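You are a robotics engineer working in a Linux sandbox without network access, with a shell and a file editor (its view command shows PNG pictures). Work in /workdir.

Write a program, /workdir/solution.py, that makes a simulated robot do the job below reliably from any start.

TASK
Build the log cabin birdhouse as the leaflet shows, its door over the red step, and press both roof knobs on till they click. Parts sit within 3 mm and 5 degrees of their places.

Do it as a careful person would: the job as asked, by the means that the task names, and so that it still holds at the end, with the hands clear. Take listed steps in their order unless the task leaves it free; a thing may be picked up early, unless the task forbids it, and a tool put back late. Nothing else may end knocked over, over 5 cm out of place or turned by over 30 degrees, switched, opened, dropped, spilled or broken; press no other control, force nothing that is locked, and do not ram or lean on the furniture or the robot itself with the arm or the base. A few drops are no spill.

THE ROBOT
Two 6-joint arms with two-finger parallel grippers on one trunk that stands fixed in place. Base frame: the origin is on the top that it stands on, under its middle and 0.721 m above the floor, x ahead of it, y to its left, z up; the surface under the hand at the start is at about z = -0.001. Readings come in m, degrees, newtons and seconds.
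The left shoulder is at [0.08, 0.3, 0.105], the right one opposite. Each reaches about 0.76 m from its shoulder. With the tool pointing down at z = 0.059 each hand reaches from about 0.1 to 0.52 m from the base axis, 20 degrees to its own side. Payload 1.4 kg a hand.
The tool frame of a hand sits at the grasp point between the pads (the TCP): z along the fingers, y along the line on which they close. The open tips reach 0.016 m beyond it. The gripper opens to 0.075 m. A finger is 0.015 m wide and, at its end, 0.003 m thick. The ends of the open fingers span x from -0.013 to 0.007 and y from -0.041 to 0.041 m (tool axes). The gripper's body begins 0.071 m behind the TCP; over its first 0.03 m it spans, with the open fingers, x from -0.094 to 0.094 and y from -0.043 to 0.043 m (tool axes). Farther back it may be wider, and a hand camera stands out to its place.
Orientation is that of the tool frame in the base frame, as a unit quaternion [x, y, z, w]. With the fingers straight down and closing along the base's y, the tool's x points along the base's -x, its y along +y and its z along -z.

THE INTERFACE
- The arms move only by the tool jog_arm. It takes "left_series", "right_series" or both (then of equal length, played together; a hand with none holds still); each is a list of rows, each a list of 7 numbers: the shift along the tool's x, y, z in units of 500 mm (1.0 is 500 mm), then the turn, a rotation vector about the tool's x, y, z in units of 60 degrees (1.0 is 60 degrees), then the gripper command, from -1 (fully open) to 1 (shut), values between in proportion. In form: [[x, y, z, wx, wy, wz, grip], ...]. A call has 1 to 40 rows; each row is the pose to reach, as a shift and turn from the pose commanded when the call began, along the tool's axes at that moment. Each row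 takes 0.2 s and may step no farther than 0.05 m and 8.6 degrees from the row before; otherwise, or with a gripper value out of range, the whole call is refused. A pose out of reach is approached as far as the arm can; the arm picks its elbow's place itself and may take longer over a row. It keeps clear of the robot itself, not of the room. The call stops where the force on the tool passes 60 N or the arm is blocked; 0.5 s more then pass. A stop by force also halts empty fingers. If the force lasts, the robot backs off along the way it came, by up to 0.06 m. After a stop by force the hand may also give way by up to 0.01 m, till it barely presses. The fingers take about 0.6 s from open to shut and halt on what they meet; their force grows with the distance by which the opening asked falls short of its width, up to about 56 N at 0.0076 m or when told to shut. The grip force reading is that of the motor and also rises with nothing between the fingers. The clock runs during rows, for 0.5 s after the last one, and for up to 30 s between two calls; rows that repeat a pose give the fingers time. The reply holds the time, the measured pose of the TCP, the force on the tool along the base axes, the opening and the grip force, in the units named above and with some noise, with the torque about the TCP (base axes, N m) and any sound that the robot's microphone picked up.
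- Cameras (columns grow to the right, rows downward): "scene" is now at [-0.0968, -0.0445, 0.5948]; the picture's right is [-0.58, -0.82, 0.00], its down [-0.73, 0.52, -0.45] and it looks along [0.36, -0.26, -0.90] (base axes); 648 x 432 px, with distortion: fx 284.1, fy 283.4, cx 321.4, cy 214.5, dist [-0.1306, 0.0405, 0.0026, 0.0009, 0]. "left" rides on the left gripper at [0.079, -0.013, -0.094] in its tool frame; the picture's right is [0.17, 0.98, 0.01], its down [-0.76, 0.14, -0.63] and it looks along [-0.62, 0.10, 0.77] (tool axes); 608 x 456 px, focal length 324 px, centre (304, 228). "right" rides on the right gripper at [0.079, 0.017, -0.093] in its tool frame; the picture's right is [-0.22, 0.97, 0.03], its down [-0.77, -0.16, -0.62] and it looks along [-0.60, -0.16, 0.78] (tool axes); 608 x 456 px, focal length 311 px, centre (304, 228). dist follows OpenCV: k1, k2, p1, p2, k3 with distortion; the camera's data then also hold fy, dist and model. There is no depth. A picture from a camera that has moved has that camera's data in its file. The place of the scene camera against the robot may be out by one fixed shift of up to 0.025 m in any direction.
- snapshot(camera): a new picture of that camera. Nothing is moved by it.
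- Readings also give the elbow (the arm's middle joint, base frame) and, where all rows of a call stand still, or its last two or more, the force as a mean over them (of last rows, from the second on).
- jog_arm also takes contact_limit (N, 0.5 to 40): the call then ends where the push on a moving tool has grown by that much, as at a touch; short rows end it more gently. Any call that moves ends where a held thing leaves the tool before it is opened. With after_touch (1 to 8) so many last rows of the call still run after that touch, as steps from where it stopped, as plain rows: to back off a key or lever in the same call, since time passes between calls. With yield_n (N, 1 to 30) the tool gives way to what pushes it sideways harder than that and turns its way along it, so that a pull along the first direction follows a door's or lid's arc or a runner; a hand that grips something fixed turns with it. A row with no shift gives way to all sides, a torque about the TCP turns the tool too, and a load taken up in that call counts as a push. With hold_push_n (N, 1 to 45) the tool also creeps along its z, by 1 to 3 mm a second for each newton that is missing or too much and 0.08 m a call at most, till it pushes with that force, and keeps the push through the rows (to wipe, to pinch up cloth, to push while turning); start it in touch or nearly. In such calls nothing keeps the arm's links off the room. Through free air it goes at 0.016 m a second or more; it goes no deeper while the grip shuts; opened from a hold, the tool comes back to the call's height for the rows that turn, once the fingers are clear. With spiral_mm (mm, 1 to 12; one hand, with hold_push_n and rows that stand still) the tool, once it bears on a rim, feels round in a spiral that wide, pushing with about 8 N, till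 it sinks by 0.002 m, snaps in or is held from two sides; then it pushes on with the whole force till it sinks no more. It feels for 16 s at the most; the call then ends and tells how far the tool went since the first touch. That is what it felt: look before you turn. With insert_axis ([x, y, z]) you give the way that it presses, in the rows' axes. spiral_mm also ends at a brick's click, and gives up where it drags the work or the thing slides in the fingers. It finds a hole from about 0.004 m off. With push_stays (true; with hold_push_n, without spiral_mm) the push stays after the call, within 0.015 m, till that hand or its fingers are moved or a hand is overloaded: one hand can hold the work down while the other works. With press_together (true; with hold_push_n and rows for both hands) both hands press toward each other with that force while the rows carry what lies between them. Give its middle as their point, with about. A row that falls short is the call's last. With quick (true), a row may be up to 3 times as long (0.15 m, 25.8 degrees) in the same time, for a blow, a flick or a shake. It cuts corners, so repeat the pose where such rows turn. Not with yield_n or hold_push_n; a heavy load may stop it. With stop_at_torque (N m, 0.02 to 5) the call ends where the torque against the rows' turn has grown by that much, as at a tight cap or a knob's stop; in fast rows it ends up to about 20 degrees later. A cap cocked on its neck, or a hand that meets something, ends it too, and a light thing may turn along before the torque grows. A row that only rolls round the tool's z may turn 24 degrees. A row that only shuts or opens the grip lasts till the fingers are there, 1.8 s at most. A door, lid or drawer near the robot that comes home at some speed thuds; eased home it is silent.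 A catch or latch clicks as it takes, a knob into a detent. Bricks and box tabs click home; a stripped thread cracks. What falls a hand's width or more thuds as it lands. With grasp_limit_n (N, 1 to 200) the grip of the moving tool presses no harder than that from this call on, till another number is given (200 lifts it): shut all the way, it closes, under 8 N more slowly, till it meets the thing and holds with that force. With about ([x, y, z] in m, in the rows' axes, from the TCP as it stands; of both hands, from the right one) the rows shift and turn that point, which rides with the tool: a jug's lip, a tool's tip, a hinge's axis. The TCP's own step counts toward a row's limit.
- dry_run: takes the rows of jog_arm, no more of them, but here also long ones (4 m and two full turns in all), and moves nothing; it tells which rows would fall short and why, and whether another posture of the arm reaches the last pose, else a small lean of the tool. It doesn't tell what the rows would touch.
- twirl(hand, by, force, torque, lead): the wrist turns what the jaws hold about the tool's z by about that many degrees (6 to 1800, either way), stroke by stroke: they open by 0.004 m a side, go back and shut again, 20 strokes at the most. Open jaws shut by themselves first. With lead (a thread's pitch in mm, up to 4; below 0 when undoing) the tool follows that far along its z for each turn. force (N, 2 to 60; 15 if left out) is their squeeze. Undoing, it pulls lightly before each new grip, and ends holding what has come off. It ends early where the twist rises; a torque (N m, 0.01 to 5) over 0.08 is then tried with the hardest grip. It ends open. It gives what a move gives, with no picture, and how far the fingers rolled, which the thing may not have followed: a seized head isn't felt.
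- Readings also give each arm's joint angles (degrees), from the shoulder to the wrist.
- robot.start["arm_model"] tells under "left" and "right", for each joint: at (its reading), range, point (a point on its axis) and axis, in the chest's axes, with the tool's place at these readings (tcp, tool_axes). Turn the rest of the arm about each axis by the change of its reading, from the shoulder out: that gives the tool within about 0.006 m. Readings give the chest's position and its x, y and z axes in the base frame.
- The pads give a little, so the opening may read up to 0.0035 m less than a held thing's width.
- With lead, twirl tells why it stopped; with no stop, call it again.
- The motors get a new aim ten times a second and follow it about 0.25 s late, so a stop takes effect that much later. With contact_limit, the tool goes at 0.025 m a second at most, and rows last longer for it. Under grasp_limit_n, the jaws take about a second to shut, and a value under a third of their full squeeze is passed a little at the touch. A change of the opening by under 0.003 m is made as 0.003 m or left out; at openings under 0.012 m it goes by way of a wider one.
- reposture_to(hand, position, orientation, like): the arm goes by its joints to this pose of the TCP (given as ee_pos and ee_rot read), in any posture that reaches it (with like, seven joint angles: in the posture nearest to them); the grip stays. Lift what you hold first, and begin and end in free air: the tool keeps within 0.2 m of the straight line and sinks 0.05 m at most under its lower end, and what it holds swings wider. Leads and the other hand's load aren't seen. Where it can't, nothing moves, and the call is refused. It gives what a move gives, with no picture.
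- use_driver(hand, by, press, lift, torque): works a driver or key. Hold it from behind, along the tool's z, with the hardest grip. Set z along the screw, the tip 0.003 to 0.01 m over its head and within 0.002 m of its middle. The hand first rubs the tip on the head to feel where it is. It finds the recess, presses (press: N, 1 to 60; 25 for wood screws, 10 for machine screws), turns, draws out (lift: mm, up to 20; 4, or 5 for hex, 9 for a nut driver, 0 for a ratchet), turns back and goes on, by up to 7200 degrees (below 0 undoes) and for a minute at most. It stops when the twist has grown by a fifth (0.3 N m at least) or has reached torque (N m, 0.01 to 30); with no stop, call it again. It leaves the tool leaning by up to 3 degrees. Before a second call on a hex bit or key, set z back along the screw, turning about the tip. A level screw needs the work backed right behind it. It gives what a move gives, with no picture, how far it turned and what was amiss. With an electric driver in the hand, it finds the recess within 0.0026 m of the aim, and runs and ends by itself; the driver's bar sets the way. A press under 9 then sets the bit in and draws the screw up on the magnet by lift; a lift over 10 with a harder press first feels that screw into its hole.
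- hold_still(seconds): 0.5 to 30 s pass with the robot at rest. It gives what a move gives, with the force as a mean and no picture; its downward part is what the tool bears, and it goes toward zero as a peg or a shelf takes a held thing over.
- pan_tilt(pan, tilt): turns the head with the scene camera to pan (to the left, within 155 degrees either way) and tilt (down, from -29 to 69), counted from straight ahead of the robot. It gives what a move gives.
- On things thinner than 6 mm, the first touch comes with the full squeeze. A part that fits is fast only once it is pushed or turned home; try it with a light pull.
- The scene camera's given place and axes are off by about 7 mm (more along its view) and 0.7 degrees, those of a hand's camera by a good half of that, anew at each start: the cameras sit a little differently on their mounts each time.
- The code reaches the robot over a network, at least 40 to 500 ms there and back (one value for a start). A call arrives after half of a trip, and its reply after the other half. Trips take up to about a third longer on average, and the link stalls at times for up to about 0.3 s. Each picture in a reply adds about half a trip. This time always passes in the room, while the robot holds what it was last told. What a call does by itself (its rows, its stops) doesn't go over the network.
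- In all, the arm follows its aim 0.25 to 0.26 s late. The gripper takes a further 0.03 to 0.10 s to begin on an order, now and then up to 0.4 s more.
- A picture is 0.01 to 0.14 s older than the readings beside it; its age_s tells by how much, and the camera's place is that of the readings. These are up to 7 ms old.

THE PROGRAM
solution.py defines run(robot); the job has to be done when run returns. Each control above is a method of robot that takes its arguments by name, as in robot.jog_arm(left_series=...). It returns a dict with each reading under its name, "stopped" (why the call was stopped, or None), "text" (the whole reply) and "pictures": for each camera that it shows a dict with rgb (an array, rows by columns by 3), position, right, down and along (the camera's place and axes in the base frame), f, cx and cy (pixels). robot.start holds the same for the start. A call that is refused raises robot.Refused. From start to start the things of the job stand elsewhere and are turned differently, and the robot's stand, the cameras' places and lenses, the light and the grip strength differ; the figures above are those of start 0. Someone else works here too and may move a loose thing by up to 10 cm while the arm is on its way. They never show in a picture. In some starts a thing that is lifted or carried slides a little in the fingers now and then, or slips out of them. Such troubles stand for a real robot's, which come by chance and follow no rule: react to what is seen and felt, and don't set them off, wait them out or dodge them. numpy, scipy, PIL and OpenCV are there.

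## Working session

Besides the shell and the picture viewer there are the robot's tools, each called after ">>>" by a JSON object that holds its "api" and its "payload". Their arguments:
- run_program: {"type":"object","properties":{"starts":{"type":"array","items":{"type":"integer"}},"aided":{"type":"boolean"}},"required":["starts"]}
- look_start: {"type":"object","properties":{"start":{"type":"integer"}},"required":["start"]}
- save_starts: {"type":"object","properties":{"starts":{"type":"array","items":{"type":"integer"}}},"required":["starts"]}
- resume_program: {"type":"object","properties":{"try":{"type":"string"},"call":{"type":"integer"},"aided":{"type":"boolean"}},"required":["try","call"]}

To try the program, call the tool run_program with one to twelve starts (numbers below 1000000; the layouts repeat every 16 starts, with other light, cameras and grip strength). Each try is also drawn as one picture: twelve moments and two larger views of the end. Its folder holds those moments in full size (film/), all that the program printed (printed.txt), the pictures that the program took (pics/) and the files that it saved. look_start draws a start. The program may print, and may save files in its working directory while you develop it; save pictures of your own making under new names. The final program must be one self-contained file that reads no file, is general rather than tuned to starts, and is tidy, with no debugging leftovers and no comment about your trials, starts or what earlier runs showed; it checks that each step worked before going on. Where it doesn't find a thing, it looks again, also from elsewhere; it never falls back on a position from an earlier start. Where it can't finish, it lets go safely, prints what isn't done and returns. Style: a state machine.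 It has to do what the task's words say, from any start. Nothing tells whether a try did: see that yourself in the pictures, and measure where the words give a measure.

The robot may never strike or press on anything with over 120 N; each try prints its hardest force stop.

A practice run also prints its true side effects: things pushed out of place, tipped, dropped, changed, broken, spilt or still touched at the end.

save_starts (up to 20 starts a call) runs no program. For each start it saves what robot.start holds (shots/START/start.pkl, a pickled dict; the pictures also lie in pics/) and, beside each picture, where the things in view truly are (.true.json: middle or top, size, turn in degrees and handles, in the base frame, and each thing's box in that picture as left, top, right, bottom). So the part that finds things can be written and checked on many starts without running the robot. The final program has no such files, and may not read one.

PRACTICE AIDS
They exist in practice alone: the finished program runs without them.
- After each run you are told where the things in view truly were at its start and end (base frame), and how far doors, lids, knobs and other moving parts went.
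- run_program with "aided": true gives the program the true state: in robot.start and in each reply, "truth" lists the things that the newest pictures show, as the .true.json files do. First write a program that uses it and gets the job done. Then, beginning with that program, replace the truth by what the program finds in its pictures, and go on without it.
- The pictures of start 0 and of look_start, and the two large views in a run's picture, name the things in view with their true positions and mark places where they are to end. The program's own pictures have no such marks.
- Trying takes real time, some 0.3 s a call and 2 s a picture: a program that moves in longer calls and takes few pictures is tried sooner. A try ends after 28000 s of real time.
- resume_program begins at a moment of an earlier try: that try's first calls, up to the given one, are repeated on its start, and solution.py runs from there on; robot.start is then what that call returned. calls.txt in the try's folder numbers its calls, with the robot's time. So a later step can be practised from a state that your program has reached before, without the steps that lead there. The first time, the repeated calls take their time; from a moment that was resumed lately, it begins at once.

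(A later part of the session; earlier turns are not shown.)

```bash
cd /workdir && cat m/e_arm.py; cat t64.py; echo -----; cat t67.py; echo ----; cat hck.py; cat ed.py
```

```text
# ------------------------------------------------------------------------------------- arms

class Setback(Exception):
    """A step didn't go as planned."""


def ramp(start, end, step):
    """Evenly spaced values after start up to end, no more than step apart."""
    count = max(1, int(np.ceil(np.max(np.abs(end - start) / step))))
    return [start + (end - start) * (i + 1) / count for i in range(count)]


class Arm:
    """One arm: where its tool truly is, and how to get it elsewhere.

    The true pose differs from the motors' by joint offsets, sag and gearing, which the belief
    estimates, and by a small rest (drift) that is forgotten as the arm moves on.
    """

    MODEL_SIGMAS = np.r_[[2.0] * 6, [0.2] * 3, [0.004] * 6]
    DRIFT_SIGMAS = spread(0.7, 0.25)
    MIDDLE = np.array([0, 25, 90, 65, 90, 0])
    STIFFNESS = np.array([80, 80, 80, 10, 10, 10])
    PATH_STEPS = np.array([1.5, 1.5, 2, 3, 3, 5])
    FULL_OPENING = 0.075

    def __init__(self, robot, side, base):
        self.robot, self.side, self.base, self.belief = robot, side, base, base.belief
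        self.model, self.drift = (side, "model"), (side, "drift")
        self.belief.reset(self.model, self.MODEL_SIGMAS)
        self.belief.reset(self.drift, self.DRIFT_SIGMAS)
        self.q, self.grip, self.clicks = None, -1.0, 0
        self.held, self.held_width = None, 0
        self.read(robot.start)
        self.mount = inverse(forward(side, self.q)) @ camera_pose(robot.start["pictures"][side])
        self.camera = Body(self.belief, self, self.mount, spread(3.5, 0.45))
        self.command, self.lead, self.lag = None, np.zeros(6), np.full((2, 6), 0.35)
        self.half_view = (robot.start["pictures"][side]["cy"] - 13) / robot.start["pictures"][side]["f"]
        self.hands, self.calibrated = {}, False

    # Readings and the model

    def read(self, reply):
        self.reply, self.opening = reply, reply[self.side + "_grip_width"]
        self.force = np.array(reply[self.side + "_force"])
        heard = str(reply.get("heard"))
        self.clicks = max(0, self.clicks + heard.count("snap") + heard.count("click") - heard.count("pop"))
        rotation = Rotation.from_quat(reply[self.side + "_ee_rot"]).as_matrix()
        q = solve_joints(self.side, frame(rotation, reply[self.side + "_ee_pos"]))
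        self.update(np.delete(reply[self.side + "_joint angles"], 2) if q is None else q)

    def update(self, q):
        if self.q is not None:
            self.belief.fade(self.drift, self.DRIFT_SIGMAS, np.exp(-(norm(q - self.q) + 0.1) / 60))
        self.q, self.torques = q, gravity_torques(self.side, q)

    def joint_errors(self, q, torques):
        model = self.belief[self.model]
        return model[:6] + np.r_[0, model[6:9] * torques, 0, 0] + model[9:] * (q - self.MIDDLE)

    def pose_at(self, q, torques=None):
        errors = self.joint_errors(q, gravity_torques(self.side, q) if torques is None else torques)
        return self.base.pose() @ forward(self.side, q + errors) @ from_twist(self.belief[self.drift])

    def pose(self):
        return self.pose_at(self.q, self.torques)

    def keys(self):
        return [self.model, self.drift] + self.base.keys()

    def angles_for(self, pose, margin=1.2):
        """Motor angles that bring the tool to a pose, or None if they pass a limit."""
        q = solve_joints(self.side, inverse(self.base.pose()) @ pose @ inverse(from_twist(self.belief[self.drift])))
        if q is None or q[2] < 28 or q[3] > JOINT_HIGH[3] + 8:
            return None
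        rough = q - self.belief[self.model][:6]
        q = q - self.joint_errors(rough, gravity_torques(self.side, rough))
        return q if (q > JOINT_LOW + margin).all() and (q < JOINT_HIGH - margin).all() else None

    def bearing(self, q, point, force):
        """The aim with which the joints, standing at q, push a point of the tool straight down."""
        heights = np.array([transform(self.pose_at(q + step), point)[2] for step in 0.01 * np.eye(7, 6)])
        levers = (heights[6] - heights[:6]) / np.radians(0.01)
        return q + np.degrees(force * levers / self.STIFFNESS)

    def outward(self, position):
        return unit((position - SHOULDER[self.side]) * [1, 1, 0])

    def leaning(self, pose, pivot=None, most=45, axis=None, margin=1.2):
        """The pose with the tool leant outward just enough to be reached, or None."""
        pivot = pose[:3, 3] if pivot is None else pivot
        best = np.cross(self.outward(pivot), [0, 0, 1])
        axis = best if axis is None else axis * np.sign(axis @ best)
        for degrees in np.r_[np.arange(0, min(most, 12), 0.5), np.arange(min(most, 12), most + 0.1, 1.5)]:
            leant = shift(*pivot) @ from_twist(np.r_[0, 0, 0, axis * np.radians(degrees)]) @ shift(*-pivot) @ pose
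            if self.angles_for(leant, margin) is not None:
                return leant
        return None

    # Planning

    def hand(self, opening):
        """Clouds of the finger ends and of the rest of the hand, and the hand's outline for vision."""
        opening = round(opening * 500) / 500
        if opening not in self.hands:
            cloud = hand_shape(opening, FINGER).cloud(0.004)
            bulk = hand_shape(opening, FINGER).cloud(0.008)
            camera = camera_shape(self.mount[:3, 3]).cloud(0.008)
            self.hands[opening] = (cloud[cloud[:, 2] > -0.02], np.vstack([bulk[bulk[:, 2] < -0.02], camera]),
                                   hand_shape(max(opening - 0.003, 0), WIDE_FINGER))
        return self.hands[opening]

    def fits(self, pose, relief, opening, margin=0.002, load=None):
        """Whether the hand, and a load (a cloud in the tool's frame), keep clear at that pose."""
        tips, bulk, _ = self.hand(opening)
        if load is not None:
            tips = np.vstack([tips, load])
        return (relief.gap(transform(pose, tips), margin) > margin - 0.002
                and relief.gap(transform(pose, bulk), margin + 0.004) > margin + 0.002 and self.clears_pole(pose, opening))

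    def clears_pole(self, pose, opening):
        tips, bulk, _ = self.hand(opening)
        return pole_distance(transform(pose, tips)) > 0.045 and pole_distance(transform(pose, bulk)) > 0.052

    def pole_room(self, q, opening):
        """How much farther the hand is from the pole than the robot, going by its motors, lets it come."""
        return pole_distance(transform(forward(self.side, q), self.hand(opening)[1])) - 0.056

    def links_fit(self, q, relief):
        joints = [transform(self.base.pose(), f[:3, 3]) for f in link_frames(self.side, q)[:4]]
        points = np.vstack([np.linspace(a, b, 8) for a, b in zip(joints, joints[1:])])
        outer = points[norm(points[:, :2] - SHOULDER[self.side][:2]) > 0.13]
        return relief.gap(outer, 0.04) > 0.05 and pole_distance(points) > 0.088

    def nearest(self, pose):
        """The pose, leant and drawn in as far as it takes to reach it; None if that doesn't do."""
        for back in np.arange(8) * 0.01:
            leant = self.leaning(shift(*-back * self.outward(pose[:3, 3])) @ pose)
            if leant is not None and self.clears_pole(leant, self.opening):
                return leant
        return None

    def climb(self, pose, height):
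        """Joint angles on the way up to a height."""
        path = []
        for z in ramp(pose[2, 3], height, 0.015) if height > pose[2, 3] else []:
            leant = self.nearest(shift(z=z - pose[2, 3]) @ pose)
            if leant is None:
                return None
            pose = frame(pose[:3, :3], leant[:3, 3])
            path.append(self.angles_for(leant))
        return path

    def route(self, goal, relief):
        """A clear path to a pose: up, across and down, as low as can be; None if there is none."""
        start, end = self.pose(), self.angles_for(goal)
        load = transform(self.held.local(), self.held.kind.shape.cloud(0.005)) if self.held else None

        def clear(path, margin):
            return all(self.fits(self.pose_at(q), relief, self.opening, margin, load)
                       and self.links_fit(q, relief) for q in path)

        if end is None or not clear([end], 0.002):
            return None
        for height in (0, 0.1, 0.13, 0.16, 0.19, 0.22, 0.25, 0.28, 0.32):
            up, down = self.climb(start, height), self.climb(goal, height)
            if up is None or down is None:
                break
            down = down[::-1] + [end]
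            for across in self.crossings(([self.q] + up)[-1], down[0]):
                margin = 0.014 if len(across) > 10 or height else 0.008
                if clear(across, margin) and clear(down, 0.002) and self.permits(up + across + down[1:]):
                    return up + across + down[1:]
        return None

    def crossings(self, start, end):
        """Ways between two postures: the straight one, then those that go round the pole."""
        for first, second in itertools.product([start, *self.detours(start)], [end, *self.detours(end)]):
            legs = [(a, b) for a, b in ((start, first), (first, second), (second, end)) if a is not b]
            yield [q for a, b in legs for q in ramp(a, b, self.PATH_STEPS)]

    def detours(self, q):
        """For a posture near the pole: others that are drawn in, or moved away from the pole."""
        pose = self.pose_at(q)
        if pole_distance(pose[:3, 3]) > 0.2:
            return []
        inward = -self.outward(pose[:3, 3])
        aside = np.cross(inward, [0, 0, 1])
        poses = [self.nearest(shift(*move) @ pose) for move in (0.1 * inward, 0.15 * inward, 0.07 * aside, -0.07 * aside, -0.05 * inward)]
        return [self.angles_for(pose) for pose in poses if pose is not None]

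    # Moving

    def call(self, name, **arguments):
        reply = getattr(self.robot, name)(**arguments)
        self.read(reply)
        return reply

    def anchor(self):
        """Makes the commanded pose a known one: the one where the tool is."""
        self.command = forward(self.side, np.clip(self.q, JOINT_LOW + 0.5, JOINT_HIGH - 0.5))
        self.call("reposture_to", hand=self.side, position=self.command[:3, 3].tolist(),
                  orientation=Rotation.from_matrix(self.command[:3, :3]).as_quat().tolist())
        self.lead = solve_joints(self.side, self.command) - self.q

    def series(self, poses):
        """The rows for commanded poses, which are given in the motors' frame."""
        if self.command is None:
            self.anchor()
        twists = [to_twist(inverse(self.command) @ pose) / spread(500, 60) for pose in poses]
        return {self.side + "_series": [twist.tolist() + [self.grip] for twist in twists]}

    def permits(self, path):
        """Whether the robot would follow joint angles without meeting itself."""
        poses = [forward(self.side, q) for q in path[::-1 - len(path) // 16]][::-1]
        return "meet" not in self.robot.dry_run(**self.series(poses))["text"]

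    def grips(self, width):
        return abs(self.opening + 0.0005 - width) < 0.003

    def jog(self, poses):
        for first in range(0, len(poses), 40):
            stopped = self.call("jog_arm", **self.series(poses[first:first + 40]))["stopped"]
            self.command = None if stopped else poses[first:first + 40][-1]
            if stopped:
                raise Setback(stopped)
            if self.held and not self.grips(self.held_width):
                raise Setback(f"the {self.held.kind.name} has left the fingers")

    def follow(self, path, pace=0.035, free=True):
        """Follows joint angles, aiming ahead of them by the joints' friction."""
        if self.command is None:
            self.anchor()
        aims, last, ways = [], self.q, np.zeros(6, int)
        for q in path:
            moving = np.abs(q - last) > 0.04
            ways[moving] = np.sign(q - last)[moving]
            last = np.where(moving, q, last)
            self.lead = np.where(moving, ways * self.lag[(ways > 0).astype(int), range(6)], self.lead)
            aims.append(np.clip(last + self.lead, JOINT_LOW + 0.2, JOINT_HIGH - 0.2))
        self.jog(self.rows_along(aims, pace))
        if free:
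            if np.abs(aims[-1] - self.q - self.lead).max() > 1.5:
                dbg('   late', aims[-1] - self.q - self.lead, self.q)  #dev
                self.jog([self.command] * 4)
            self.lead = aims[-1] - self.q
            if np.abs(self.lead).max() > 4:
                dbg('   SHORT', self.lead)  #dev
                self.command = None
                raise Setback("the arm fell short")
            for joint in np.flatnonzero(ways):
                way = int(ways[joint] > 0)
                self.lag[way, joint] += 0.7 * (np.clip(self.lead[joint] * ways[joint], -1.5, 2.2) - self.lag[way, joint])

    def rows_along(self, aims, pace):
        """Commanded poses along joint angles, at most pace (m) apart and easing in and out."""
        aims = np.array([solve_joints(self.side, self.command), *aims])
        poses = [forward(self.side, q) for q in aims]
        steps = np.array([to_twist(inverse(a) @ b) for a, b in zip(poses, poses[1:])])
        lengths = np.maximum(norm(steps[:, :3]) / pace, np.degrees(norm(steps[:, 3:])) / (190 * pace))
        way = np.r_[0, np.cumsum(lengths + 1e-9)]
        count = int(way[-1]) + (3 if way[-1] > 1 else 1)
        speeds = np.minimum(1, np.minimum(np.arange(count) + 1, count - np.arange(count)) / 2)
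        marks = np.cumsum(speeds) / speeds.sum() * way[-1]
        return [forward(self.side, [np.interp(mark, way, joint) for joint in aims.T]) for mark in marks]

    def line(self, goal):
        """Joint angles along the straight way to a pose."""
        if goal is None:
            raise Setback("a pose is out of reach")
        start = self.pose()
        twist = to_twist(inverse(start) @ goal)
        path = [self.angles_for(start @ from_twist(step), 0.3) for step in ramp(np.zeros(6), twist, spread(6, 2))]
        if path[-1] is None:
            raise Setback("a pose is out of reach")
        return [q for q in path if q is not None]

    def move(self, goal, pace=0.012, free=True):
        self.follow(self.line(goal), pace, free)

    def rise(self, height, pose=None):
        """Goes straight up from a pose, or from where the tool is."""
        pose = self.pose() if pose is None else pose
        path = self.climb(pose, pose[2, 3] + height)
        if path:
            self.follow(path, 0.012)

    def reach(self, goals, relief, pace=0.04):
        """Travels to the first of the poses to which there is a clear way; False if there is none."""
        for goal in goals:
            path = None if goal is None else self.route(goal, relief)
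            if path:
                self.follow(path, 0.75 * pace if self.held else pace)
                return True
        return False

    def settle(self, goal, tolerance, points=np.zeros((1, 3)), tries=8):
        """Corrects the joints till points of the tool lie within tolerance of their places, seen from above."""
        for attempt in range(tries):
            miss = transform(self.pose(), points) - transform(goal, points)
            dbg('     settle', miss.ravel() * 1000, self.lead, level=2)  #dev
            if (np.abs(miss * [1, 1, 0.3]) < tolerance * (1 + attempt / tries)).all():
                return
            wanted = self.line(goal)[-1]
            off = np.abs(wanted - self.q) > np.degrees(tolerance / np.array([0.6, 0.6, 0.5, 0.5, 0.35, 0.12]))
            self.follow([np.where(off, wanted, self.q)])

    def push(self, touch, point, force):
        """Bears straight down with a point of the tool, which met the work at the pose touch."""
        sunk = (transform(touch, point) - transform(self.pose(), point))[2]
        q = self.angles_for(shift(z=-sunk) @ touch, -5)
        if q is None or sunk > 0.021:
            self.command = None
            raise Setback("the fingers slid off")
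        aim = np.clip(self.bearing(q, point, force) + self.lead, JOINT_LOW + 0.2, JOINT_HIGH - 0.2)
        rows = self.rows_along([aim], 0.005)
        self.jog(rows + rows[-1:])

    def set_fingers(self, opening):
        if self.command is None:
            self.anchor()
        self.grip = float(1 - 2 * opening / self.FULL_OPENING)
        self.jog([self.command] * 3)

    def clear_view(self):
        """Shuts empty fingers, so that they hide little."""
        if not self.held and self.opening > 0.01:
            self.set_fingers(0.002)

    def let_go(self):
        self.held = None
        self.set_fingers(self.held_width + 0.01)

    def lay_down(self, relief):
        """Lowers the part in hand onto whatever is under it, and lets go."""
        self.move(shift(z=-relief.gap(self.held.cloud(0.005), 0)) @ self.pose(), 0.005, free=False)
        self.held.attach(WORLD, self.held.pose(), spread(3, 3))
        self.let_go()

    def look(self, bodies):
        """A picture, taken again for as long as the arm hasn't come to rest."""
        for _ in range(4):
            before = self.pose()
            data = self.robot.snapshot(camera=self.side)["pictures"][self.side]
            q = solve_joints(self.side, camera_pose(data) @ inverse(self.mount))
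            self.update(self.q if q is None else q)
            if norm((self.pose() - before)[:3, 3]) < 0.001:
                break
            dbg('   MOVING', (self.pose() - before)[:3, 3] * 1000)  #dev
        return View(data, self.camera, bodies, self.hand(self.opening)[2])
exec(open('hck.py').read())
B=ck('022_start91',567);b=B.bench;a=b.right;rel=b.relief()
print([name_of(t) for t in b.things if t.parent is WORLD]); print(a.belief[a.model][:6])
T=B.target();print(T[:3,3]*1000)
for cost,g in grasps(GABLE,a)[:11]:
  for yaw in (0,180):
    low,high=(tool_over(a,GABLE,T@turn(Z,yaw),g,z,2.5) for z in (0,.013))
    print(round(cost,1),yaw,a.angles_for(low,-8),a.angles_for(high,-8),a.fits(low,rel,.03))
-----
exec(open('hck.py').read())
for call in (547,558):
  B=ck('022_start95',call);b=B.bench;a=b.right;rel=b.relief()
  T=B.target();g=B.hold() if a.held else grasp_pose(ROOF,.028,3.5)
  for yaw in (0,180):
    low,high=(tool_over(a,ROOF,T@turn(Z,yaw),g,z,1) for z in (0,.041))
    q=a.angles_for(low,-8)
    print(yaw,g[:3,3]*1000,q,a.angles_for(high,-8),a.fits(low,rel,.028),a.fits(high,rel,.028),q is not None and a.links_fit(q,rel))
    if q is not None:
        joints = [transform(a.base.pose(), f[:3, 3]) for f in link_frames(a.side, q)[:4]];print(np.array(joints)*1000)
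        points = np.vstack([np.linspace(a_, b_, 8) for a_, b_ in zip(joints, joints[1:])]);outer = points[norm(points[:, :2] - SHOULDER['right'][:2]) > 0.13];print(rel.gap(outer,.04),pole_distance(points))
  print([(name_of(t),heading(t.pose())) for t in b.loose(LEAFLET)])
----
# load a checkpoint offline: B=ck(run,call)
__name__='x';exec(open('dv.py').read());exec(open('m/z_dev.py').read())
class Stub:
    Refused=KeyError
    def dry_run(s,**k): return {'text':''}
def ck(run,call):
    C=pickle.load(open(f'runs/{run}/ck.pkl','rb'));c=max(k for k in C if k<=call);B=Builder.__new__(Builder);B.robot=Stub();st=dev_load(B,C[c]);print('at',c,st.__name__);return B
def sub(f,*pairs):
    s=open(f).read()
    for a,b in zip(pairs[::2],pairs[1::2]):
        assert s.count(a)==1,(f,a,s.count(a)); s=s.replace(a,b)
    open(f,'w').write(s)
def between(f,a,b,new):
    s=open(f).read();i=s.index(a);j=s.index(b,i) if b else len(s);open(f,'w').write(s[:i]+new+s[j:])
```

```bash
cd /workdir && cat m/z_dev.py | head -140; cat dv.py; cat build.py; grep -n "def flattened" -A6 m/a_math.py; grep -n "def lean" -A4 m/a_math.py; grep -n "JOINT_HIGH" m/a_math.py
```

```text
# dev
import pickle, time, io, os, zlib
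U = np.r_[[1000] * 3, [57.2958] * 3]
np.set_printoptions(precision=1, suppress=True, linewidth=200)
TRACE, LINES, T0, CALLS, PICS, CK = [], [], time.time(), [0], [], {}
CAP = 3600
LIMIT, RESUME, TRUTH, TRUTHS, TFLOOR = 99, None, [], [], []
def dev_truth(b, acc=None):
    if not TRUTH: return
    for _, _, tr in TRUTHS[-6:]:
        for t in (tr['things'] if isinstance(tr, dict) else tr):
            if 'floor' in t['name']: TFLOOR[:] = [shift(t['centre'][0], t['centre'][1], t['foot_top_z'][0]) @ turn(Z, t['yaw']) @ shift(y=0.016)]
    out = {} if acc is None else acc
    for t in (TRUTH[0]['things'] if isinstance(TRUTH[0], dict) else TRUTH[0]) if TFLOOR else ():
        p = transform(inverse(TFLOOR[0]), np.array(t['centre']))
        for s in b.slots:
            n = s.nominal[:3, 3] + [0, 0, 0.048 if s.kind is GABLE else s.kind.height / 2 - s.kind.rest]
            if s.part and s.kind.name in t['name'] and 'tray' not in t['name'] and ('knob' in t['name']) == (s.kind is KNOB) and np.abs(p - n).max() < 0.009:
                out[s.name] = ((p - n) * 1000).round(1).tolist() + ['WRONG'] * (s.kind is GABLE and ('door' in t['name']) != s.door)
    dbg('   TRUTH', {k: out[k] for k in [s.name for s in b.slots if s.name in out][-3:]})
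    return out
def dbg(*a, level=1):
    LINES.append(' '.join(str(x) for x in a))
def name_of(b):
    if not hasattr(b, 'kind'): return 'body'
    return b.kind.name + '@%d,%d' % tuple(b.position()[:2] * 1000)
def trace_fit(view, body, shape, pose, cov, fit, screens):
    ch = to_twist(inverse(pose) @ fit.pose) * U
    dbg('     fit', getattr(view, 'no', '?'), name_of(body), 'n=%d sc=%.2f m=%.2f' % (fit.count, fit.score, fit.match), ch, 'sd', np.sqrt(np.diag(cov)) * U)
    o0 = Outline(view.picture, shape, pose, screens)
    TRACE.append(dict(no=getattr(view, 'no', None), name=name_of(body), prior=o0.pixels.astype(np.float16), pose=fit.pose, cam=view.camera.pose(), score=fit.score,
                      px=view.picture.project(transform(fit.pose, fit.outline.points)).astype(np.float32), w=fit.weights.astype(np.float16) if fit.count else np.zeros(len(fit.outline))))
_vi = View.__init__
def _view_init(self, data, *a, **k):
    _vi(self, data, *a, **k); self.no = len(PICS)
    PICS.append(dict({k: v for k, v in data.items() if k != 'rgb'}, png=cv2.imencode('.jpg', data['rgb'][:, :, ::-1], [cv2.IMWRITE_JPEG_QUALITY, 97, cv2.IMWRITE_JPEG_SAMPLING_FACTOR, cv2.IMWRITE_JPEG_SAMPLING_FACTOR_444])[1], cam=self.camera.pose()))
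View.__init__ = _view_init
class Counted:
    def __init__(self, robot): self.__dict__['r'] = robot
    def __getattr__(self, n):
        f = getattr(self.r, n)
        if n in ('start', 'Refused'): return f
        def g(**k):
            CALLS[0] += 1; r = f(**k)
            if n == 'snapshot' and 'truth' in r: TRUTH[:] = [r['truth']]; TRUTHS.append((CALLS[0], len(PICS), r['truth']))
            for l in r.get('text', '').splitlines():
                if n != 'snapshot' and not l.startswith(('t:', 'left_', 'right_', 'chest', 'head pan', 'right joints', 'left joints', 'every row')): dbg('   SAID', l[:300], [k for k in r if 'sound' in k or 'hear' in k])
            return r
        return g
def _named(robot):
    d = {k: v for k, v in globals().items() if isinstance(v, (type, Kind, World))}; d['robot'] = robot
    return {k: v for k, v in d.items() if not isinstance(v, type) or v.__module__ == Kind.__module__}
def dev_save(b, state):
    ids = {id(v): k for k, v in _named(b.robot).items()}; f = io.BytesIO(); p = pickle.Pickler(f)
    p.persistent_id = lambda o: ids.get(id(o)); keep = [(a.hands, a.reply) for a in b.bench.arms]
    for a in b.bench.arms: a.hands, a.reply = {}, {'t': a.reply['t'], 'text': a.reply['text']}
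    p.dump(({k: v for k, v in b.__dict__.items() if k != 'target'}, state.__name__))
    for a, k in zip(b.bench.arms, keep): a.hands, a.reply = k
    return zlib.compress(f.getvalue(), 1)
def dev_load(b, blob):
    u = pickle.Unpickler(io.BytesIO(zlib.decompress(blob))); u.persistent_load = _named(b.robot).get
    d, name = u.load(); b.__dict__.update(d); return getattr(b, name)
def dev_resume(b, state):
    if RESUME is None: return state
    CALLS[0] = RESUME[0]; return dev_load(b, RESUME[1])
DROP, DROPDATA, DROPSLOTS, DROPLOG, RNG = [None], False, None, [], [None]
_jog = Arm.jog
def _drop_jog(self, poses):
    if self.held and DROP[0] is not None:
        DROP[0] -= len(poses)
        if DROP[0] < 0:
            k = min(len(poses) + DROP[0], 30); DROP[0] = None; poses = poses[:k + 2]
            s = self.series(poses); rows = s[self.side + '_series']; wide = float(1 - 2 * (self.held.kind.width + 0.005) / 0.075)
            for r in rows[k:]: r[6] = wide
            rows += [rows[-1][:6] + [wide]] * 2 + [rows[-1][:6] + [1.0]] * 2
            self.call('jog_arm', **s); self.command = poses[-1]
            dbg('   DEVDROP', name_of(self.held), 'z', round(self.held.position()[2] * 1000))
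            raise Setback('DEV drop')
    _jog(self, poses)
Arm.jog = _drop_jog
def dev_drops(b):
    bench = b.bench; real = b.target
    order = [b.slot.kind, GABLE, KNOB, LONG_LOG, SHORT_LOG, GABLE, KNOB, LONG_LOG, SHORT_LOG, ROOF]
    for n, kind in enumerate(order):
        try:
            slot = next(s for s in b.slots if s.part is None and s.kind is kind)
            b.target = real if n == 0 else (lambda: bench.house.pose() @ slot.nominal)
            b.plan = best_plan(bench, bench.loose(kind), b.target(), b.spots)
            if b.plan is None or b.plan.arm is bench.left: continue
            state = b.approach; DROP[0] = int(RNG[0].integers(17, 32) if n == 0 else RNG[0].integers(4, 18))
            while state.__name__ in ('approach', 'grasp', 'carry') + ('seat',) * (n == 0): state = state()
            if bench.right.held: DROP[0] = 0; bench.right.jog([bench.right.command] * 2)
        except (Setback, b.robot.Refused, IndexError) as e:
            dbg('!!', e)
        DROP[0] = None; part = bench.right.held
        if part:
            pose = part.pose(); bench.right.held = None; bench.things.remove(part); kind.count -= 1; first = len(PICS); cks = []
            try:
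                bench.right.rise(0.03)
                for aside, distance in ((0, 0.27), (50, 0.22)):
                    view = b.viewpoint(bench.right, pose[:3, 3] * [1, 1, 0], aside, distance)
                    if view: bench.register(view); cks.append((len(PICS) - 1, dev_save(b, b.choose)))
            except (Setback, b.robot.Refused) as e: dbg('!!', e)
            DROPLOG.append((kind.name, pose, cks)); pickle.dump(DROPLOG, open('drops.pkl', 'wb'))
def dev_hook(b, state):
    if RNG[0] is None: RNG[:] = [np.random.default_rng(int(abs(b.bench.right.mount[0, 3]) * 1e9))]; RNG.append(int(RNG[0].integers(0, 7)))
    if DROPSLOTS and len(RNG) == 2: RNG.append(int(RNG[0].choice(DROPSLOTS)))
    if DROPSLOTS and state and state.__name__ == 'grasp' and len(b.bench.mounted) == RNG[2]:
        RNG[2] = -1; DROP[0] = int(RNG[0].integers(6, 20)); print('drop', b.slot.name, DROP[0])
    if DROPDATA and state and state.__name__ == 'choose' and len(b.bench.mounted) >= RNG[1]: return dev_drops(b)
    if state and state.__name__ in ('choose', 'seat', 'recover', 'press'): CK[CALLS[0]] = dev_save(b, state)
    return None if len(b.bench.mounted) >= LIMIT or time.time() - T0 > CAP else state
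def run(robot):
    b = Builder.__new__(Builder)
    try:
        robot = Counted(robot)
        if RESUME is None: b.__init__(robot)
        else: b.robot = robot
        b.run()
    except Exception:
        import traceback; traceback.print_exc(); dbg(traceback.format_exc())
    try:
        if 'truth' in robot.start and b.bench.house:
            acc = {}; b.bench.overview(-35, 60)
            for _, _, tr in TRUTHS[-4:]: TRUTH[:] = [tr]; dev_truth(b, acc)
            w = max(acc, key=lambda k: norm(np.array(acc[k][:3]))); dbg('FINAL', acc)
            print('final', len(acc), 'worst', w, acc[w], 'WRONG' * ('WRONG' in str(acc)))
    except Exception as e: print('eval', repr(e))
    for a in b.bench.arms: dbg(a.side, 'model', a.belief[a.model][:9].round(2).tolist(), 'cam', a.belief[a.camera] * U, 'lag', a.lag.round(2).tolist())
    print('placed', sum(s.part is not None for s in b.slots), 'pictures', len(PICS), 'real %.0f cpu %.0f' % (time.time() - T0, time.process_time()), 'sim', max(a.reply['t'] for a in b.bench.arms))
    open('dbg.txt', 'w').write('\n'.join(LINES)); pickle.dump((PICS, TRACE), open('trace.pkl', 'wb')); pickle.dump(CK, open('ck.pkl', 'wb')); pickle.dump(TRUTHS, open('truth.pkl', 'wb'))
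# dev helpers
import pickle,glob,time,json,os,sys
from mont import *
for f in sorted(glob.glob('/workdir/m/[a-y]_*.py')): exec(compile(open(f).read(),f,'exec'))
np.set_printoptions(precision=2,suppress=True,linewidth=170)
U=np.r_[[1000]*3,[57.2958]*3]
def draw(pic,items,scale=2,screens=(),gamma=1):
    im=cv2.resize(np.ascontiguousarray(pic.rgb[:,:,::-1]),None,fx=scale,fy=scale,interpolation=cv2.INTER_CUBIC)
    if gamma!=1: im=(255*(im/255.)**gamma).astype(np.uint8)
    for k,(sh,T) in enumerate(items):
        o=Outline(pic,sh,T,[it for j,it in enumerate(items) if j!=k]+list(screens))
        for p in (o.pixels+.5)*scale-.5: cv2.circle(im,(int(p[0]*16),int(p[1]*16)),12,[(0,255,0),(255,255,0),(255,0,255)][k%3],-1,cv2.LINE_AA,4)
    return im
def crop(im,pic,sh,T,scale=2,m=15):
    p=(pic.project(transform(T,sh.points))*scale);lo=np.maximum(p.min(0)-m,0).astype(int);hi=(p.max(0)+m).astype(int)
    return im[lo[1]:hi[1],lo[0]:hi[0]]
def rpose(r,h='right'): return frame(Rotation.from_quat(r[h+'_ee_rot']).as_matrix(),r[h+'_ee_pos'])
def shape_fit(mk,G,free,views,iters=4,reach=4,damp=0.3,gain=1.3):
    """views: dicts pic,T,cov,screens"""
    for it in range(iters):
        sh=mk(**G);shs=[]
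        for p in free:
            for e in(0.004,-0.004):
                s=mk(**{**G,p:G[p]+e})
                if len(s.points)==len(sh.points) and len(s.rings)==len(sh.rings): break
            shs.append((s,e))
        A=np.eye(len(free))*damp;b=np.zeros(len(free));sc=[]
        for v in views:
            f=Fit(v['pic'],sh,v['T'],v.get('T0',v['T']),v['cov'],v.get('screens',()),reach);v['T']=f.pose;v['fit']=f
            if not f.count: continue
            o=f.outline;e=inverse(f.pose)[:3,3];P=sh.edges(e)[0][o.index];J=o.jacobian(f.pose)
            K=np.array([((s.edges(e)[0][o.index]-P)*J[:,:3]).sum(1)/h for s,h in shs]).T;K[np.abs(K)>20]=0;W=f.weights
            Hi=np.linalg.inv((J.T*W)@J+2.56*np.linalg.inv(v['cov']));K=K-J@Hi@((J.T*W)@K)
            A+=(K.T*W)@K;b+=(K.T*W)@f.errors;sc.append(f.score)
        d=np.clip(np.linalg.solve(A,b)*gain,-1,1)
        for p,x in zip(free,d):G[p]=round(float(G[p]+x),2)
    print(round(np.mean(sc),3),{k:G[k] for k in free},'sd',np.sqrt(np.diag(np.linalg.inv(A))))
    return G
def defaults(f):
    import inspect
    return {k:p.default for k,p in inspect.signature(f).parameters.items() if p.default is not inspect._empty}
def cov(mm,deg): return np.diag(spread(np.array(mm),np.array(deg))**2)
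def dbg(*a,**k): pass
def trace_fit(*a): pass
def name_of(b): return ''
import glob,sys,re,pickle,base64
final='final' in sys.argv
src=''
for f in sorted(glob.glob('/workdir/m/[a-y]_*.py')): src+=open(f).read()
if final: src=''.join(l for l in src.splitlines(True) if not l.rstrip().endswith('#dev'))
else:
    src+=open('/workdir/m/z_dev.py').read()
    for a in sys.argv[1:]:
        if '=' in a: src+=a+'\n'
        if '@' in a:   # runs/NNN_startK@call
            d,c=a.split('@');ck=pickle.load(open(f'/workdir/runs/{d}/ck.pkl','rb'));c=max(k for k in ck if k<=int(c));print('resume at call',c)
            pickle.dump((c,ck[c]),open('/workdir/resume.pkl','wb'))
            src+="import base64\nRESUME=(%d,base64.b64decode(%r))\n"%(c,base64.b64encode(ck[c]))
open('/workdir/solution.py','w').write(src);compile(src,'solution.py','exec');print(len(src.splitlines()),'lines',len(src)//1000,'kB')
73:def flattened(pose):
74-    """The level pose on the table that has the place and heading of a pose."""
75-    return shift(*pose[:2, 3]) @ turn(Z, heading(pose))
76-
77-
78-def lean(pose):
79-    """Angle between the z axis of a pose and that of its parent frame."""
78:def lean(pose):
79-    """Angle between the z axis of a pose and that of its parent frame."""
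80-    return np.degrees(np.arccos(np.clip(pose[2, 2], -1, 1)))
81-
82-
94:JOINT_HIGH = np.array([173, 118, 175, 88, 178, 118.0])
```

```bash
cd /workdir && awk '/== choose roof/,/== choose knob 1/' runs/022_start98/dbg.txt | grep -v "settle\|measure\|^    " | cut -c1-190 | head -70
```

```text
== choose roof t=896 call 631
   plan right roof@48,-624 0.76 0 [31.1  0.   3.8] 7 Plan tool 8 att 0 False
== approach roof t=896 call 631
   SAID right hand would fall short: row 14 (row 14: joint 6 at its end (1 is at the shoulder); short by 0.022 m and 225.0 degrees; another posture of the arm reaches the last pose) []
== grasp roof t=905 call 635
   at pick [ 0.7 -0.8 -0.7  0.1 -0.   0.1]
   width 0.0175
== carry roof t=914 call 642
== seat roof t=921 call 645
   before look [-1.  -0.8 39.  -1.  -1.  39.3]
   after look [-1.  -0.5 39.3 -1.  -0.7 39.5]
   hover [ 0.   0.1 36.4  0.  -0.  36.2] [-2.5  1.1 -3.8]
   pressed 24 [-0.2  0.3 22.8 -0.2  0.2 23. ] [2.2 0.4 0.3]
   pressed 15 [-0.2 -0.2 14.3 -0.2 -0.2 14.5] [ 1.7  1.1 -0.5]
   pressed 6 [-0.4 -0.1  5.4 -0.4 -0.2  5.7] [ 2.9  0.5 -0.4]
   pressed -3 [-0.6 -0.5 -0.1 -0.6 -0.6 -0.8] [2.  0.4 1. ]
   SEEN [-0.2  0.   0.6 -0.2 -0.3 -0.1]
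== release roof t=936 call 657
   plumb [-0.5  3.6  0.7 -0.3  1.9  0.7]
== check roof t=944 call 663
   PLACED [-0.3 -3.8 -0.7 -0.3 -2.5 -1.1] vs nominal [-0.1 -0.2 -0.9  0.1  0.2 -0.1]
   PLACED [-0.4 -3.5 -0.5 -0.4 -2.2 -1.1] vs nominal [-0.3  0.1 -0.8 -0.2  0.4 -0.1]
   PLACED [ 0.4 -3.5 -1.   0.4 -2.6 -1.1] vs nominal [ 0.6 -0.2 -1.1 -0.1  0.1 -0.4]
!! SETBACK the roof isn't seated
== recover roof t=955 call 673
== choose roof t=957 call 674
   plan right roof@337,-255 0.78 0 [31.1  0.   3.8] 7 Rescue tool 7 att 0 [  48.  -623.9   83.3]
== approach roof t=957 call 674
== grasp roof t=962 call 678
   at pick [-0.   0.2 -1.6 -0.1  0.1  0.2]
   width 0.0174
== carry roof t=970 call 685
== set_down roof t=976 call 688
== find_fallen roof t=986 call 693
   forget roof@47,-623
   FOUND roof@46,-626 0.61 z 5.1 lean 1
== choose roof t=989 call 697
   plan right roof@46,-626 0.96 0 [31.1  0.   3.8] 7 Plan tool 8 att 0 False
== approach roof t=989 call 697
== grasp roof t=994 call 701
   at pick [-0.4  0.3  0.8 -0.2  0.1  0.1]
   width 0.0175
== carry roof t=1002 call 708
== seat roof t=1009 call 711
   before look [ 0.3  0.8 40.1  0.3  0.7 40.1]
   after look [ 0.2  1.2 40.4  0.2  1.  40.3]
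   hover [ 0.1 -0.1 35.4  0.1 -0.2 35.4] [ 0.5 -0.2  0.5]
   pressed 24 [-0.4 -1.  24.2 -0.4 -0.5 24.5] [ 1.6 -0.2 -0.1]
   pressed 15 [-0.4  0.6 14.8 -0.4  0.1 14.8] [2.2 0.7 0.4]
   pressed 6 [-0.3 -1.4  6.2 -0.3 -0.8  6. ] [ 3.5 -0.2  1.5]
   pressed -3 [-1.6  0.1 -0.1 -1.6  0.2 -0.6] [3.  0.8 0.1]
   SEEN [-1.3  0.4  0.7 -1.3  0.4  0.3]
== release roof t=1024 call 722
   plumb [-1.5  4.   0.7 -1.4  2.4  0.7]
== check roof t=1030 call 727
   PLACED [-0.6 -3.5 -0.6 -0.6 -2.2 -1.1] vs nominal [-0.4  0.1 -0.9  0.1  0.3 -0.1]
   PLACED [-0.3 -3.5 -0.8 -0.3 -2.2 -1.4] vs nominal [-0.2  0.  -1.1 -0.2  0.4 -0.1]
   PLACED [-0.2 -3.5 -0.8 -0.2 -2.5 -1.2] vs nominal [-0.  -0.1 -1.  -0.1  0.2 -0.3]
!! SETBACK the roof isn't seated
== recover roof t=1041 call 737
== choose roof t=1044 call 738
   plan right roof@338,-255 0.78 0 [31.1  0.   3.8] 7 Rescue tool 7 att 0 [  48.  -623.9   83.3]
== approach roof t=1044 call 738
== grasp roof t=1048 call 742
   at pick [-0.7  0.2 -1.3 -0.3 -0.1  0. ]
   width 0.0174
== carry roof t=1056 call 749
== set_down roof t=1063 call 752
== find_fallen roof t=1071 call 757
   forget roof@47,-623
```

```bash
cd /workdir && grep -n "def jostle" -A14 m/g_bench.py; grep -n "def measure_house" -A16 m/g_bench.py; grep -n "class View" -A75 m/d_map.py; grep -n "def loosen" -A10 m/d_map.py
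```

```text
70:    def jostle(self, share=1.0):
71-        """Allows for a touch: the house may have slid on the table, and each part on those below it."""
72-        self.house.loosen(share * spread([0.4, 0.4, 0], [0, 0, 0.25]))
73-        parts, play = self.mounted, share * spread([0.22, 0.22, 0], [0, 0, 0.12])
74-        for first in range(len(parts)):
75-            self.belief.loosen_together({part: adjoint(inverse(part.local())) * play for part in parts[first:]})
76-
77-    def relief(self, *without, ground=None):
78-        """The heights of all but some things; while a tall part is missing, it may be anywhere."""
79-        clouds = [thing.cloud(0.003) for thing in self.things if thing not in without and not isinstance(thing.parent, Arm)]
80-        clouds += [placed(circle(radius, 150), Z, 0.065) + shoulder
81-                   for shoulder in SHOULDER.values() for radius in np.arange(0.055, 0, -0.003)]
82-        return Relief(clouds, UNSEEN_HEIGHT * bool(self.missing(TALL)) if ground is None else ground)
83-
84-    def strays(self):
123:    def measure_house(self, view):
124-        whole = [self.house] + self.mounted
125-        if len(whole) == 1:
126-            return view.measure(self.house)
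127-        fit = view.measure(self.house, joined(whole), view.screens(whole), spread(1.5, 1))
128-        if fit:
129-            view.measure(self.house, floor=spread(0.3, 0.25))
130-        return fit
131-
132-    def confirm(self, view, part):
133-        """Measures a loose part from near by; forgets it if it isn't there or lies otherwise."""
134-        fit = view.find(part)
135-        if not (fit and fit.is_clear()):
136-            part.loosen(spread([12, 9, 1], [1, 1, 5]))
137-            farther = view.find(part)
138-            fit = farther if farther and farther.is_clear() else fit
139-        if fit and self.likelier(view, fit, part.kind, view.screens([part]))[0] is fit:
121:class View:
122-    """One picture from a camera, through which things are measured."""
123-
124-    SLACK = np.diag(spread(0.7, 0.4) ** 2)
125-
126-    def __init__(self, data, camera, things, hand=None):
127-        self.picture, self.camera, self.things, self.hand = Picture(data), camera, things, hand
128-        self.belief = camera.belief
129-
130-    def relative(self, thing):
131-        return inverse(self.camera.pose()) @ thing.pose()
132-
133-    def distance(self, thing):
134-        return norm(self.relative(thing)[:3, 3])
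135-
136-    def screens(self, skip):
137-        """Shapes and poses of what may stand between the camera and the things to be skipped."""
138-        back, middle = inverse(self.camera.pose()), skip[0].position()
139-        screens = [(thing.kind.shape, back @ thing.pose()) for thing in self.things
140-                   if thing not in skip and norm(thing.position() - middle) < 0.3]
141-        return screens + self.hand_screen()
142-
143-    def hand_screen(self):
144-        return [(self.hand, inverse(self.camera.local()))] if self.hand else []
145-
146-    def cover_hand(self):
147-        for shape, pose in self.hand_screen():
148-            for hull in shape.hulls:
149-                self.picture.cover(transform(pose, hull.points))
150-
151-    def outline(self, thing):
152-        """What should be in sight of a thing."""
153-        return Outline(self.picture, thing.kind.shape, self.relative(thing), self.screens([thing]))
154-
155-    def find(self, thing, shape=None, screens=None):
156-        """The fit of a thing; None if the picture doesn't show it where it should be."""
157-        pose, covariance = self.belief.predict(thing, self.camera)
158-        screens = self.screens([thing]) if screens is None else screens
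159-        fit = locate(self.picture, shape or thing.kind.shape, pose, 1.5 * covariance + self.SLACK, screens)
160-        trace_fit(self, thing, shape or thing.kind.shape, pose, covariance, fit, screens)  #dev
161-        return fit if fit.score > 0.6 and (fit.match > 0.33 or fit.score + fit.match > 1.08) else None
162-
163-    def measure(self, thing, shape=None, screens=None, floor=spread(0.12, 0.12), stretch=0.003):
164-        """Finds a thing and updates the belief."""
165-        fit = self.find(thing, shape, screens)
166-        if fit:
167-            self.accept(thing, fit, floor, stretch)
168-        return fit
169-
170-    def accept(self, thing, fit, floor=spread(0.12, 0.12), stretch=0.003):
171-        """Takes a fit in, allowing for an error (floor) and for one along the line of sight (stretch)."""
172-        pose, covariance = self.belief.predict(thing, self.camera)
173-        change = to_twist(inverse(pose) @ fit.pose)
174-        ray = np.r_[inverse(fit.pose)[:3, 3] * stretch, 0, 0, 0]
175-        noise = np.diag(floor ** 2) + np.outer(ray, ray)
176-        scatter = np.linalg.inv(fit.information + np.linalg.inv(self.SLACK))
177-        if change @ np.linalg.solve(covariance + noise + scatter, change) > 25:
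178-            dbg('   surprise', name_of(thing), change * U)  #dev
179-            thing.loosen(np.abs(change) * [1, 1, thing.parent is not WORLD, 1, 1, 1])
180-        self.belief.fuse(thing, self.camera, fit, noise)
181-
182-
183-POLE = np.linspace([0, 0, 0], [-0.16, 0, 0.56], 15)
184-
185-
186-def pole_distance(points):
187-    """How near the points come to the axis of the pole that carries the head."""
188-    return norm(np.cross(points, POLE[-1])).min() / norm(POLE[-1])
189-
190-
191-class Relief:
192-    """The heights of everything on the table, for planning moves."""
193-
194-    CELL = 0.002
195-    CORNER = np.array([-0.6, -1.05])
196-    CELLS = np.array([700, 1000])
28:    def loosen(self, key, sigmas):
29-        block = self.blocks[key]
30-        self.covariance[block, block] += np.diag(sigmas ** 2)
31-
32:    def loosen_together(self, effects):
33-        """Allows for unknown causes; effects tells for each key what one sigma of each does to it."""
34-        index = np.r_[tuple(self.blocks[key] for key in effects)]
35-        root = np.vstack(list(effects.values()))
36-        self.covariance[np.ix_(index, index)] += root @ root.T
37-
38-    def linearise(self, body, viewer):
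39-        """The body's pose in the viewer's frame, the errors it depends on, and its Jacobian."""
40-        def relative():
41-            return inverse(viewer.pose()) @ body.pose()
42-
--
93:    def loosen(self, sigmas, pivot=np.eye(4)):
94-        """Allows for a move along and about the axes of a pivot in the body's frame."""
95-        self.belief.loosen_together({self: adjoint(pivot) * sigmas})
96-
97-    def local(self):
98-        return self.nominal @ from_twist(self.belief[self])
99-
100-    def pose(self):
101-        return self.parent.pose() @ self.local()
102-
103-    def keys(self):
```

```bash
cd /workdir && for r in runs/020_start* runs/022_start*; do echo -n "$(basename $r): "; awk '/== seat roof/,/== choose knob 1/' $r/dbg.txt | grep -E "plumb|PLACED" | head -2 | cut -c1-60 | tr '\n' ' '; grep ERRORS $r/dbg.txt | cut -c10-110; done
```

```text
020_start76:    plumb [0.6 0.2 0.7 0.5 0.2 0.7]    PLACED [ 0.  -0.2 -1.   0.  -0.2 -0.3] vs nominal [-0.  -  [np.float64(0.4), np.float64(0.4), np.float64(0.6), np.float64(0.9), np.float64(0.6), np.float64(0.2
020_start77:    plumb [ 0.5 -0.3  0.7  0.1 -0.2  0.7]    PLACED [-0.2  0.  -1.5 -0.2 -0.5 -1. ] vs nominal [-0.3    [np.float64(0.6), np.float64(1.0), np.float64(0.6), np.float64(1.0), np.float64(1.2), np.float64(1.3
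020_start78:    plumb [ 0.7 -1.2  0.7  1.1 -2.   0.7]    PLACED [-0.4  1.8 -0.2 -0.4  2.4 -1. ] vs nominal [-0.5 -  [np.float64(0.3), np.float64(0.5), np.float64(0.4), np.float64(1.2), np.float64(0.7), np.float64(1.4
020_start79:    plumb [0.7 0.4 0.7 0.7 0.6 0.7]    PLACED [ 0.7 -1.  -1.4  0.7 -1.2 -1.7] vs nominal [ 1.  -  [np.float64(0.6), np.float64(1.1), np.float64(1.4), np.float64(0.5), np.float64(0.4), np.float64(1.3
020_start80:    plumb [-0.3 -0.3  0.7 -0.3  0.   0.7]    PLACED [-0.1 -0.7 -0.5 -0.1 -0.6 -1.1] vs nominal [-0.3 -  [np.float64(0.7), np.float64(0.2), np.float64(0.3), np.float64(0.7), np.float64(0.6), np.float64(0.8
020_start81:    plumb [0.4 0.9 0.7 1.  0.2 0.7]    PLACED [-0.8  1.2 -1.6 -0.8  0.5 -1. ] vs nominal [-0.5    [np.float64(0.2), np.float64(1.2), np.float64(0.8), np.float64(0.6), np.float64(1.0), np.float64(1.6
020_start82:    plumb [-1.2  1.8  0.7 -1.2  2.   0.7]    PLACED [-0.6 -1.1 -0.4 -0.6 -1.  -0.9] vs nominal [-0.7    [np.float64(0.4), np.float64(0.3), np.float64(1.0), np.float64(0.1), np.float64(0.4), np.float64(0.2
020_start83:    plumb [ 0.   1.5  0.7 -0.   1.2  0.7]    PLACED [-0.5 -1.4 -0.8 -0.5 -1.6 -1.2] vs nominal [-0.3 -  [np.float64(0.4), np.float64(0.7), np.float64(1.1), np.float64(0.4), np.float64(0.7), np.float64(0.9
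020_start84:    plumb [-0.3  0.2  0.7 -0.9  0.5  0.7]    PLACED [ 0.3 -1.6 -0.6  0.3 -1.1 -1.5] vs nominal [ 0.1 -  [np.float64(0.2), np.float64(0.5), np.float64(1.6), np.float64(1.7), np.float64(1.7), np.float64(2.1
020_start85:    plumb [1.4 0.4 0.7 1.4 1.4 0.7]    PLACED [-1.2 -1.3 -0.7 -1.2 -2.1 -0.8] vs nominal [-0.4 -  [np.float64(0.5), np.float64(0.6), np.float64(1.4), np.float64(0.5), np.float64(1.1), np.float64(1.0
020_start86:    plumb [-0.2  3.3  0.7  0.2  1.9  0.7]    PLACED [ 0.2 -2.8 -0.7  0.2 -1.6 -1. ] vs nominal [ 0.3    [np.float64(0.5), np.float64(0.3), np.float64(0.5), np.float64(1.0), np.float64(0.5), np.float64(0.6
020_start87:    plumb [-1.  -0.4  0.7 -1.4 -0.4  0.7]    PLACED [ 0.2  1.4 -0.8  0.2  1.2 -1.5] vs nominal [ 0.1    [np.float64(1.0), np.float64(0.7), np.float64(1.6), np.float64(1.4), np.float64(2.1), np.float64(2.2
022_start88:    plumb [-0.1  1.8  0.7 -0.1  2.5  0.7]    PLACED [-0.5 -2.4 -0.7 -0.5 -2.7 -0.9] vs nominal [-0.6 -  [np.float64(0.3), np.float64(0.1), np.float64(0.1), np.float64(0.8), np.float64(0.5), np.float64(0.8
022_start89:    plumb [0.  1.  0.7 0.  0.6 0.7]    PLACED [-0.4  0.6 -1.1 -0.4  0.4 -0.8] vs nominal [-0.2 -  [np.float64(0.8), np.float64(0.9), np.float64(1.2), np.float64(1.3), np.float64(0.8), np.float64(0.5
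022_start90:    plumb [ 0.2 -0.8  0.7 -0.6 -0.6  0.7]    PLACED [-0.8 -0.7 -1.6 -0.8 -0.7 -0.9] vs nominal [-0.1 -  [np.float64(0.4), np.float64(0.6), np.float64(0.4), np.float64(1.0), np.float64(0.5), np.float64(0.8
022_start91: 022_start92:    plumb [-0.1  0.1  0.7 -0.7  0.1  0.7]    PLACED [ 0.2 -0.5 -1.3  0.2  0.2 -0.7] vs nominal [-0.2    [np.float64(0.7), np.float64(0.3), np.float64(0.4), np.float64(1.1), np.float64(0.5), np.float64(0.4
022_start93:    plumb [0.9 1.1 0.7 0.  1.3 0.7]    PLACED [ 0.8 -1.2 -0.7  0.8 -0.4 -1.2] vs nominal [-0.5 -  [np.float64(0.4), np.float64(0.7), np.float64(0.6), np.float64(0.4), np.float64(0.5), np.float64(3.2
022_start94:    plumb [ 0.4 -2.5  0.7  0.2 -2.1  0.7]    PLACED [-0.5  2.8 -0.4 -0.5  2.7 -0.7] vs nominal [ 0.2   022_start95:    plumb [2.4 0.8 0.7 2.2 0.3 0.7]    PLACED [-0.4 -0.7 -1.7 -0.4 -0.4 -1.5] vs nominal [ 0.5    [np.float64(0.7), np.float64(1.0), np.float64(2.5), np.float64(4.1), np.float64(5.9), np.float64(7.3
022_start96:    plumb [0.6 2.6 0.7 0.5 1.9 0.7]    PLACED [-0.7 -2.2 -0.5 -0.7 -1.5 -0.8] vs nominal [-0.1 -  [np.float64(0.8), np.float64(1.5), np.float64(1.2), np.float64(1.4), np.float64(0.8), np.float64(1.5
022_start97:    plumb [-0.4 -0.7  0.7  0.4 -1.6  0.7]    PLACED [-0.4  1.  -1.6 -0.4  1.  -0.8] vs nominal [-0.5    [np.float64(1.0), np.float64(1.3), np.float64(2.2), np.float64(1.6), np.float64(2.0), np.float64(1.7
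022_start98:    plumb [-0.5  3.6  0.7 -0.3  1.9  0.7]    PLACED [-0.3 -3.8 -0.7 -0.3 -2.5 -1.1] vs nominal [-0.1 -  [np.float64(0.4), np.float64(0.7), np.float64(1.5), np.float64(1.1), np.float64(1.6), np.float64(1.9
022_start99:    plumb [-0.6  0.6  0.7 -0.6  0.6  0.7]    PLACED [-0.  -0.5 -0.7 -0.  -1.3 -0.9] vs nominal [ 0.  -  [np.float64(0.7), np.float64(0.2), np.float64(0.9), np.float64(0.5), np.float64(1.4), np.float64(0.7
```

```bash
cd /workdir && grep -n "def is_clear" -A4 m/c_vision.py; for s in 95 93; do awk '/== inspect/,/== finish/' runs/022_start$s/dbg.txt | grep -E "fit|surprise" | sed 's/ sd .*//; s/  */ /g' | awk '{print}' | grep -E "log|surprise" | cut -c1-95; echo; done
```

```text
193:    def is_clear(self, mark=1.22):
194-        return self.score + self.match > mark
195-
196-
197-def locate(picture, shape, pose, covariance, screens=()):
 fit 121 long log@186,-320 n=48 sc=0.79 m=0.64 [-1.2 -0.4 0.3 -0. -0. -0. ]
 fit 121 long log@186,-321 n=31 sc=0.85 m=0.67 [ 0.4 -7.2 0.3 0. 0. 0.2]
```

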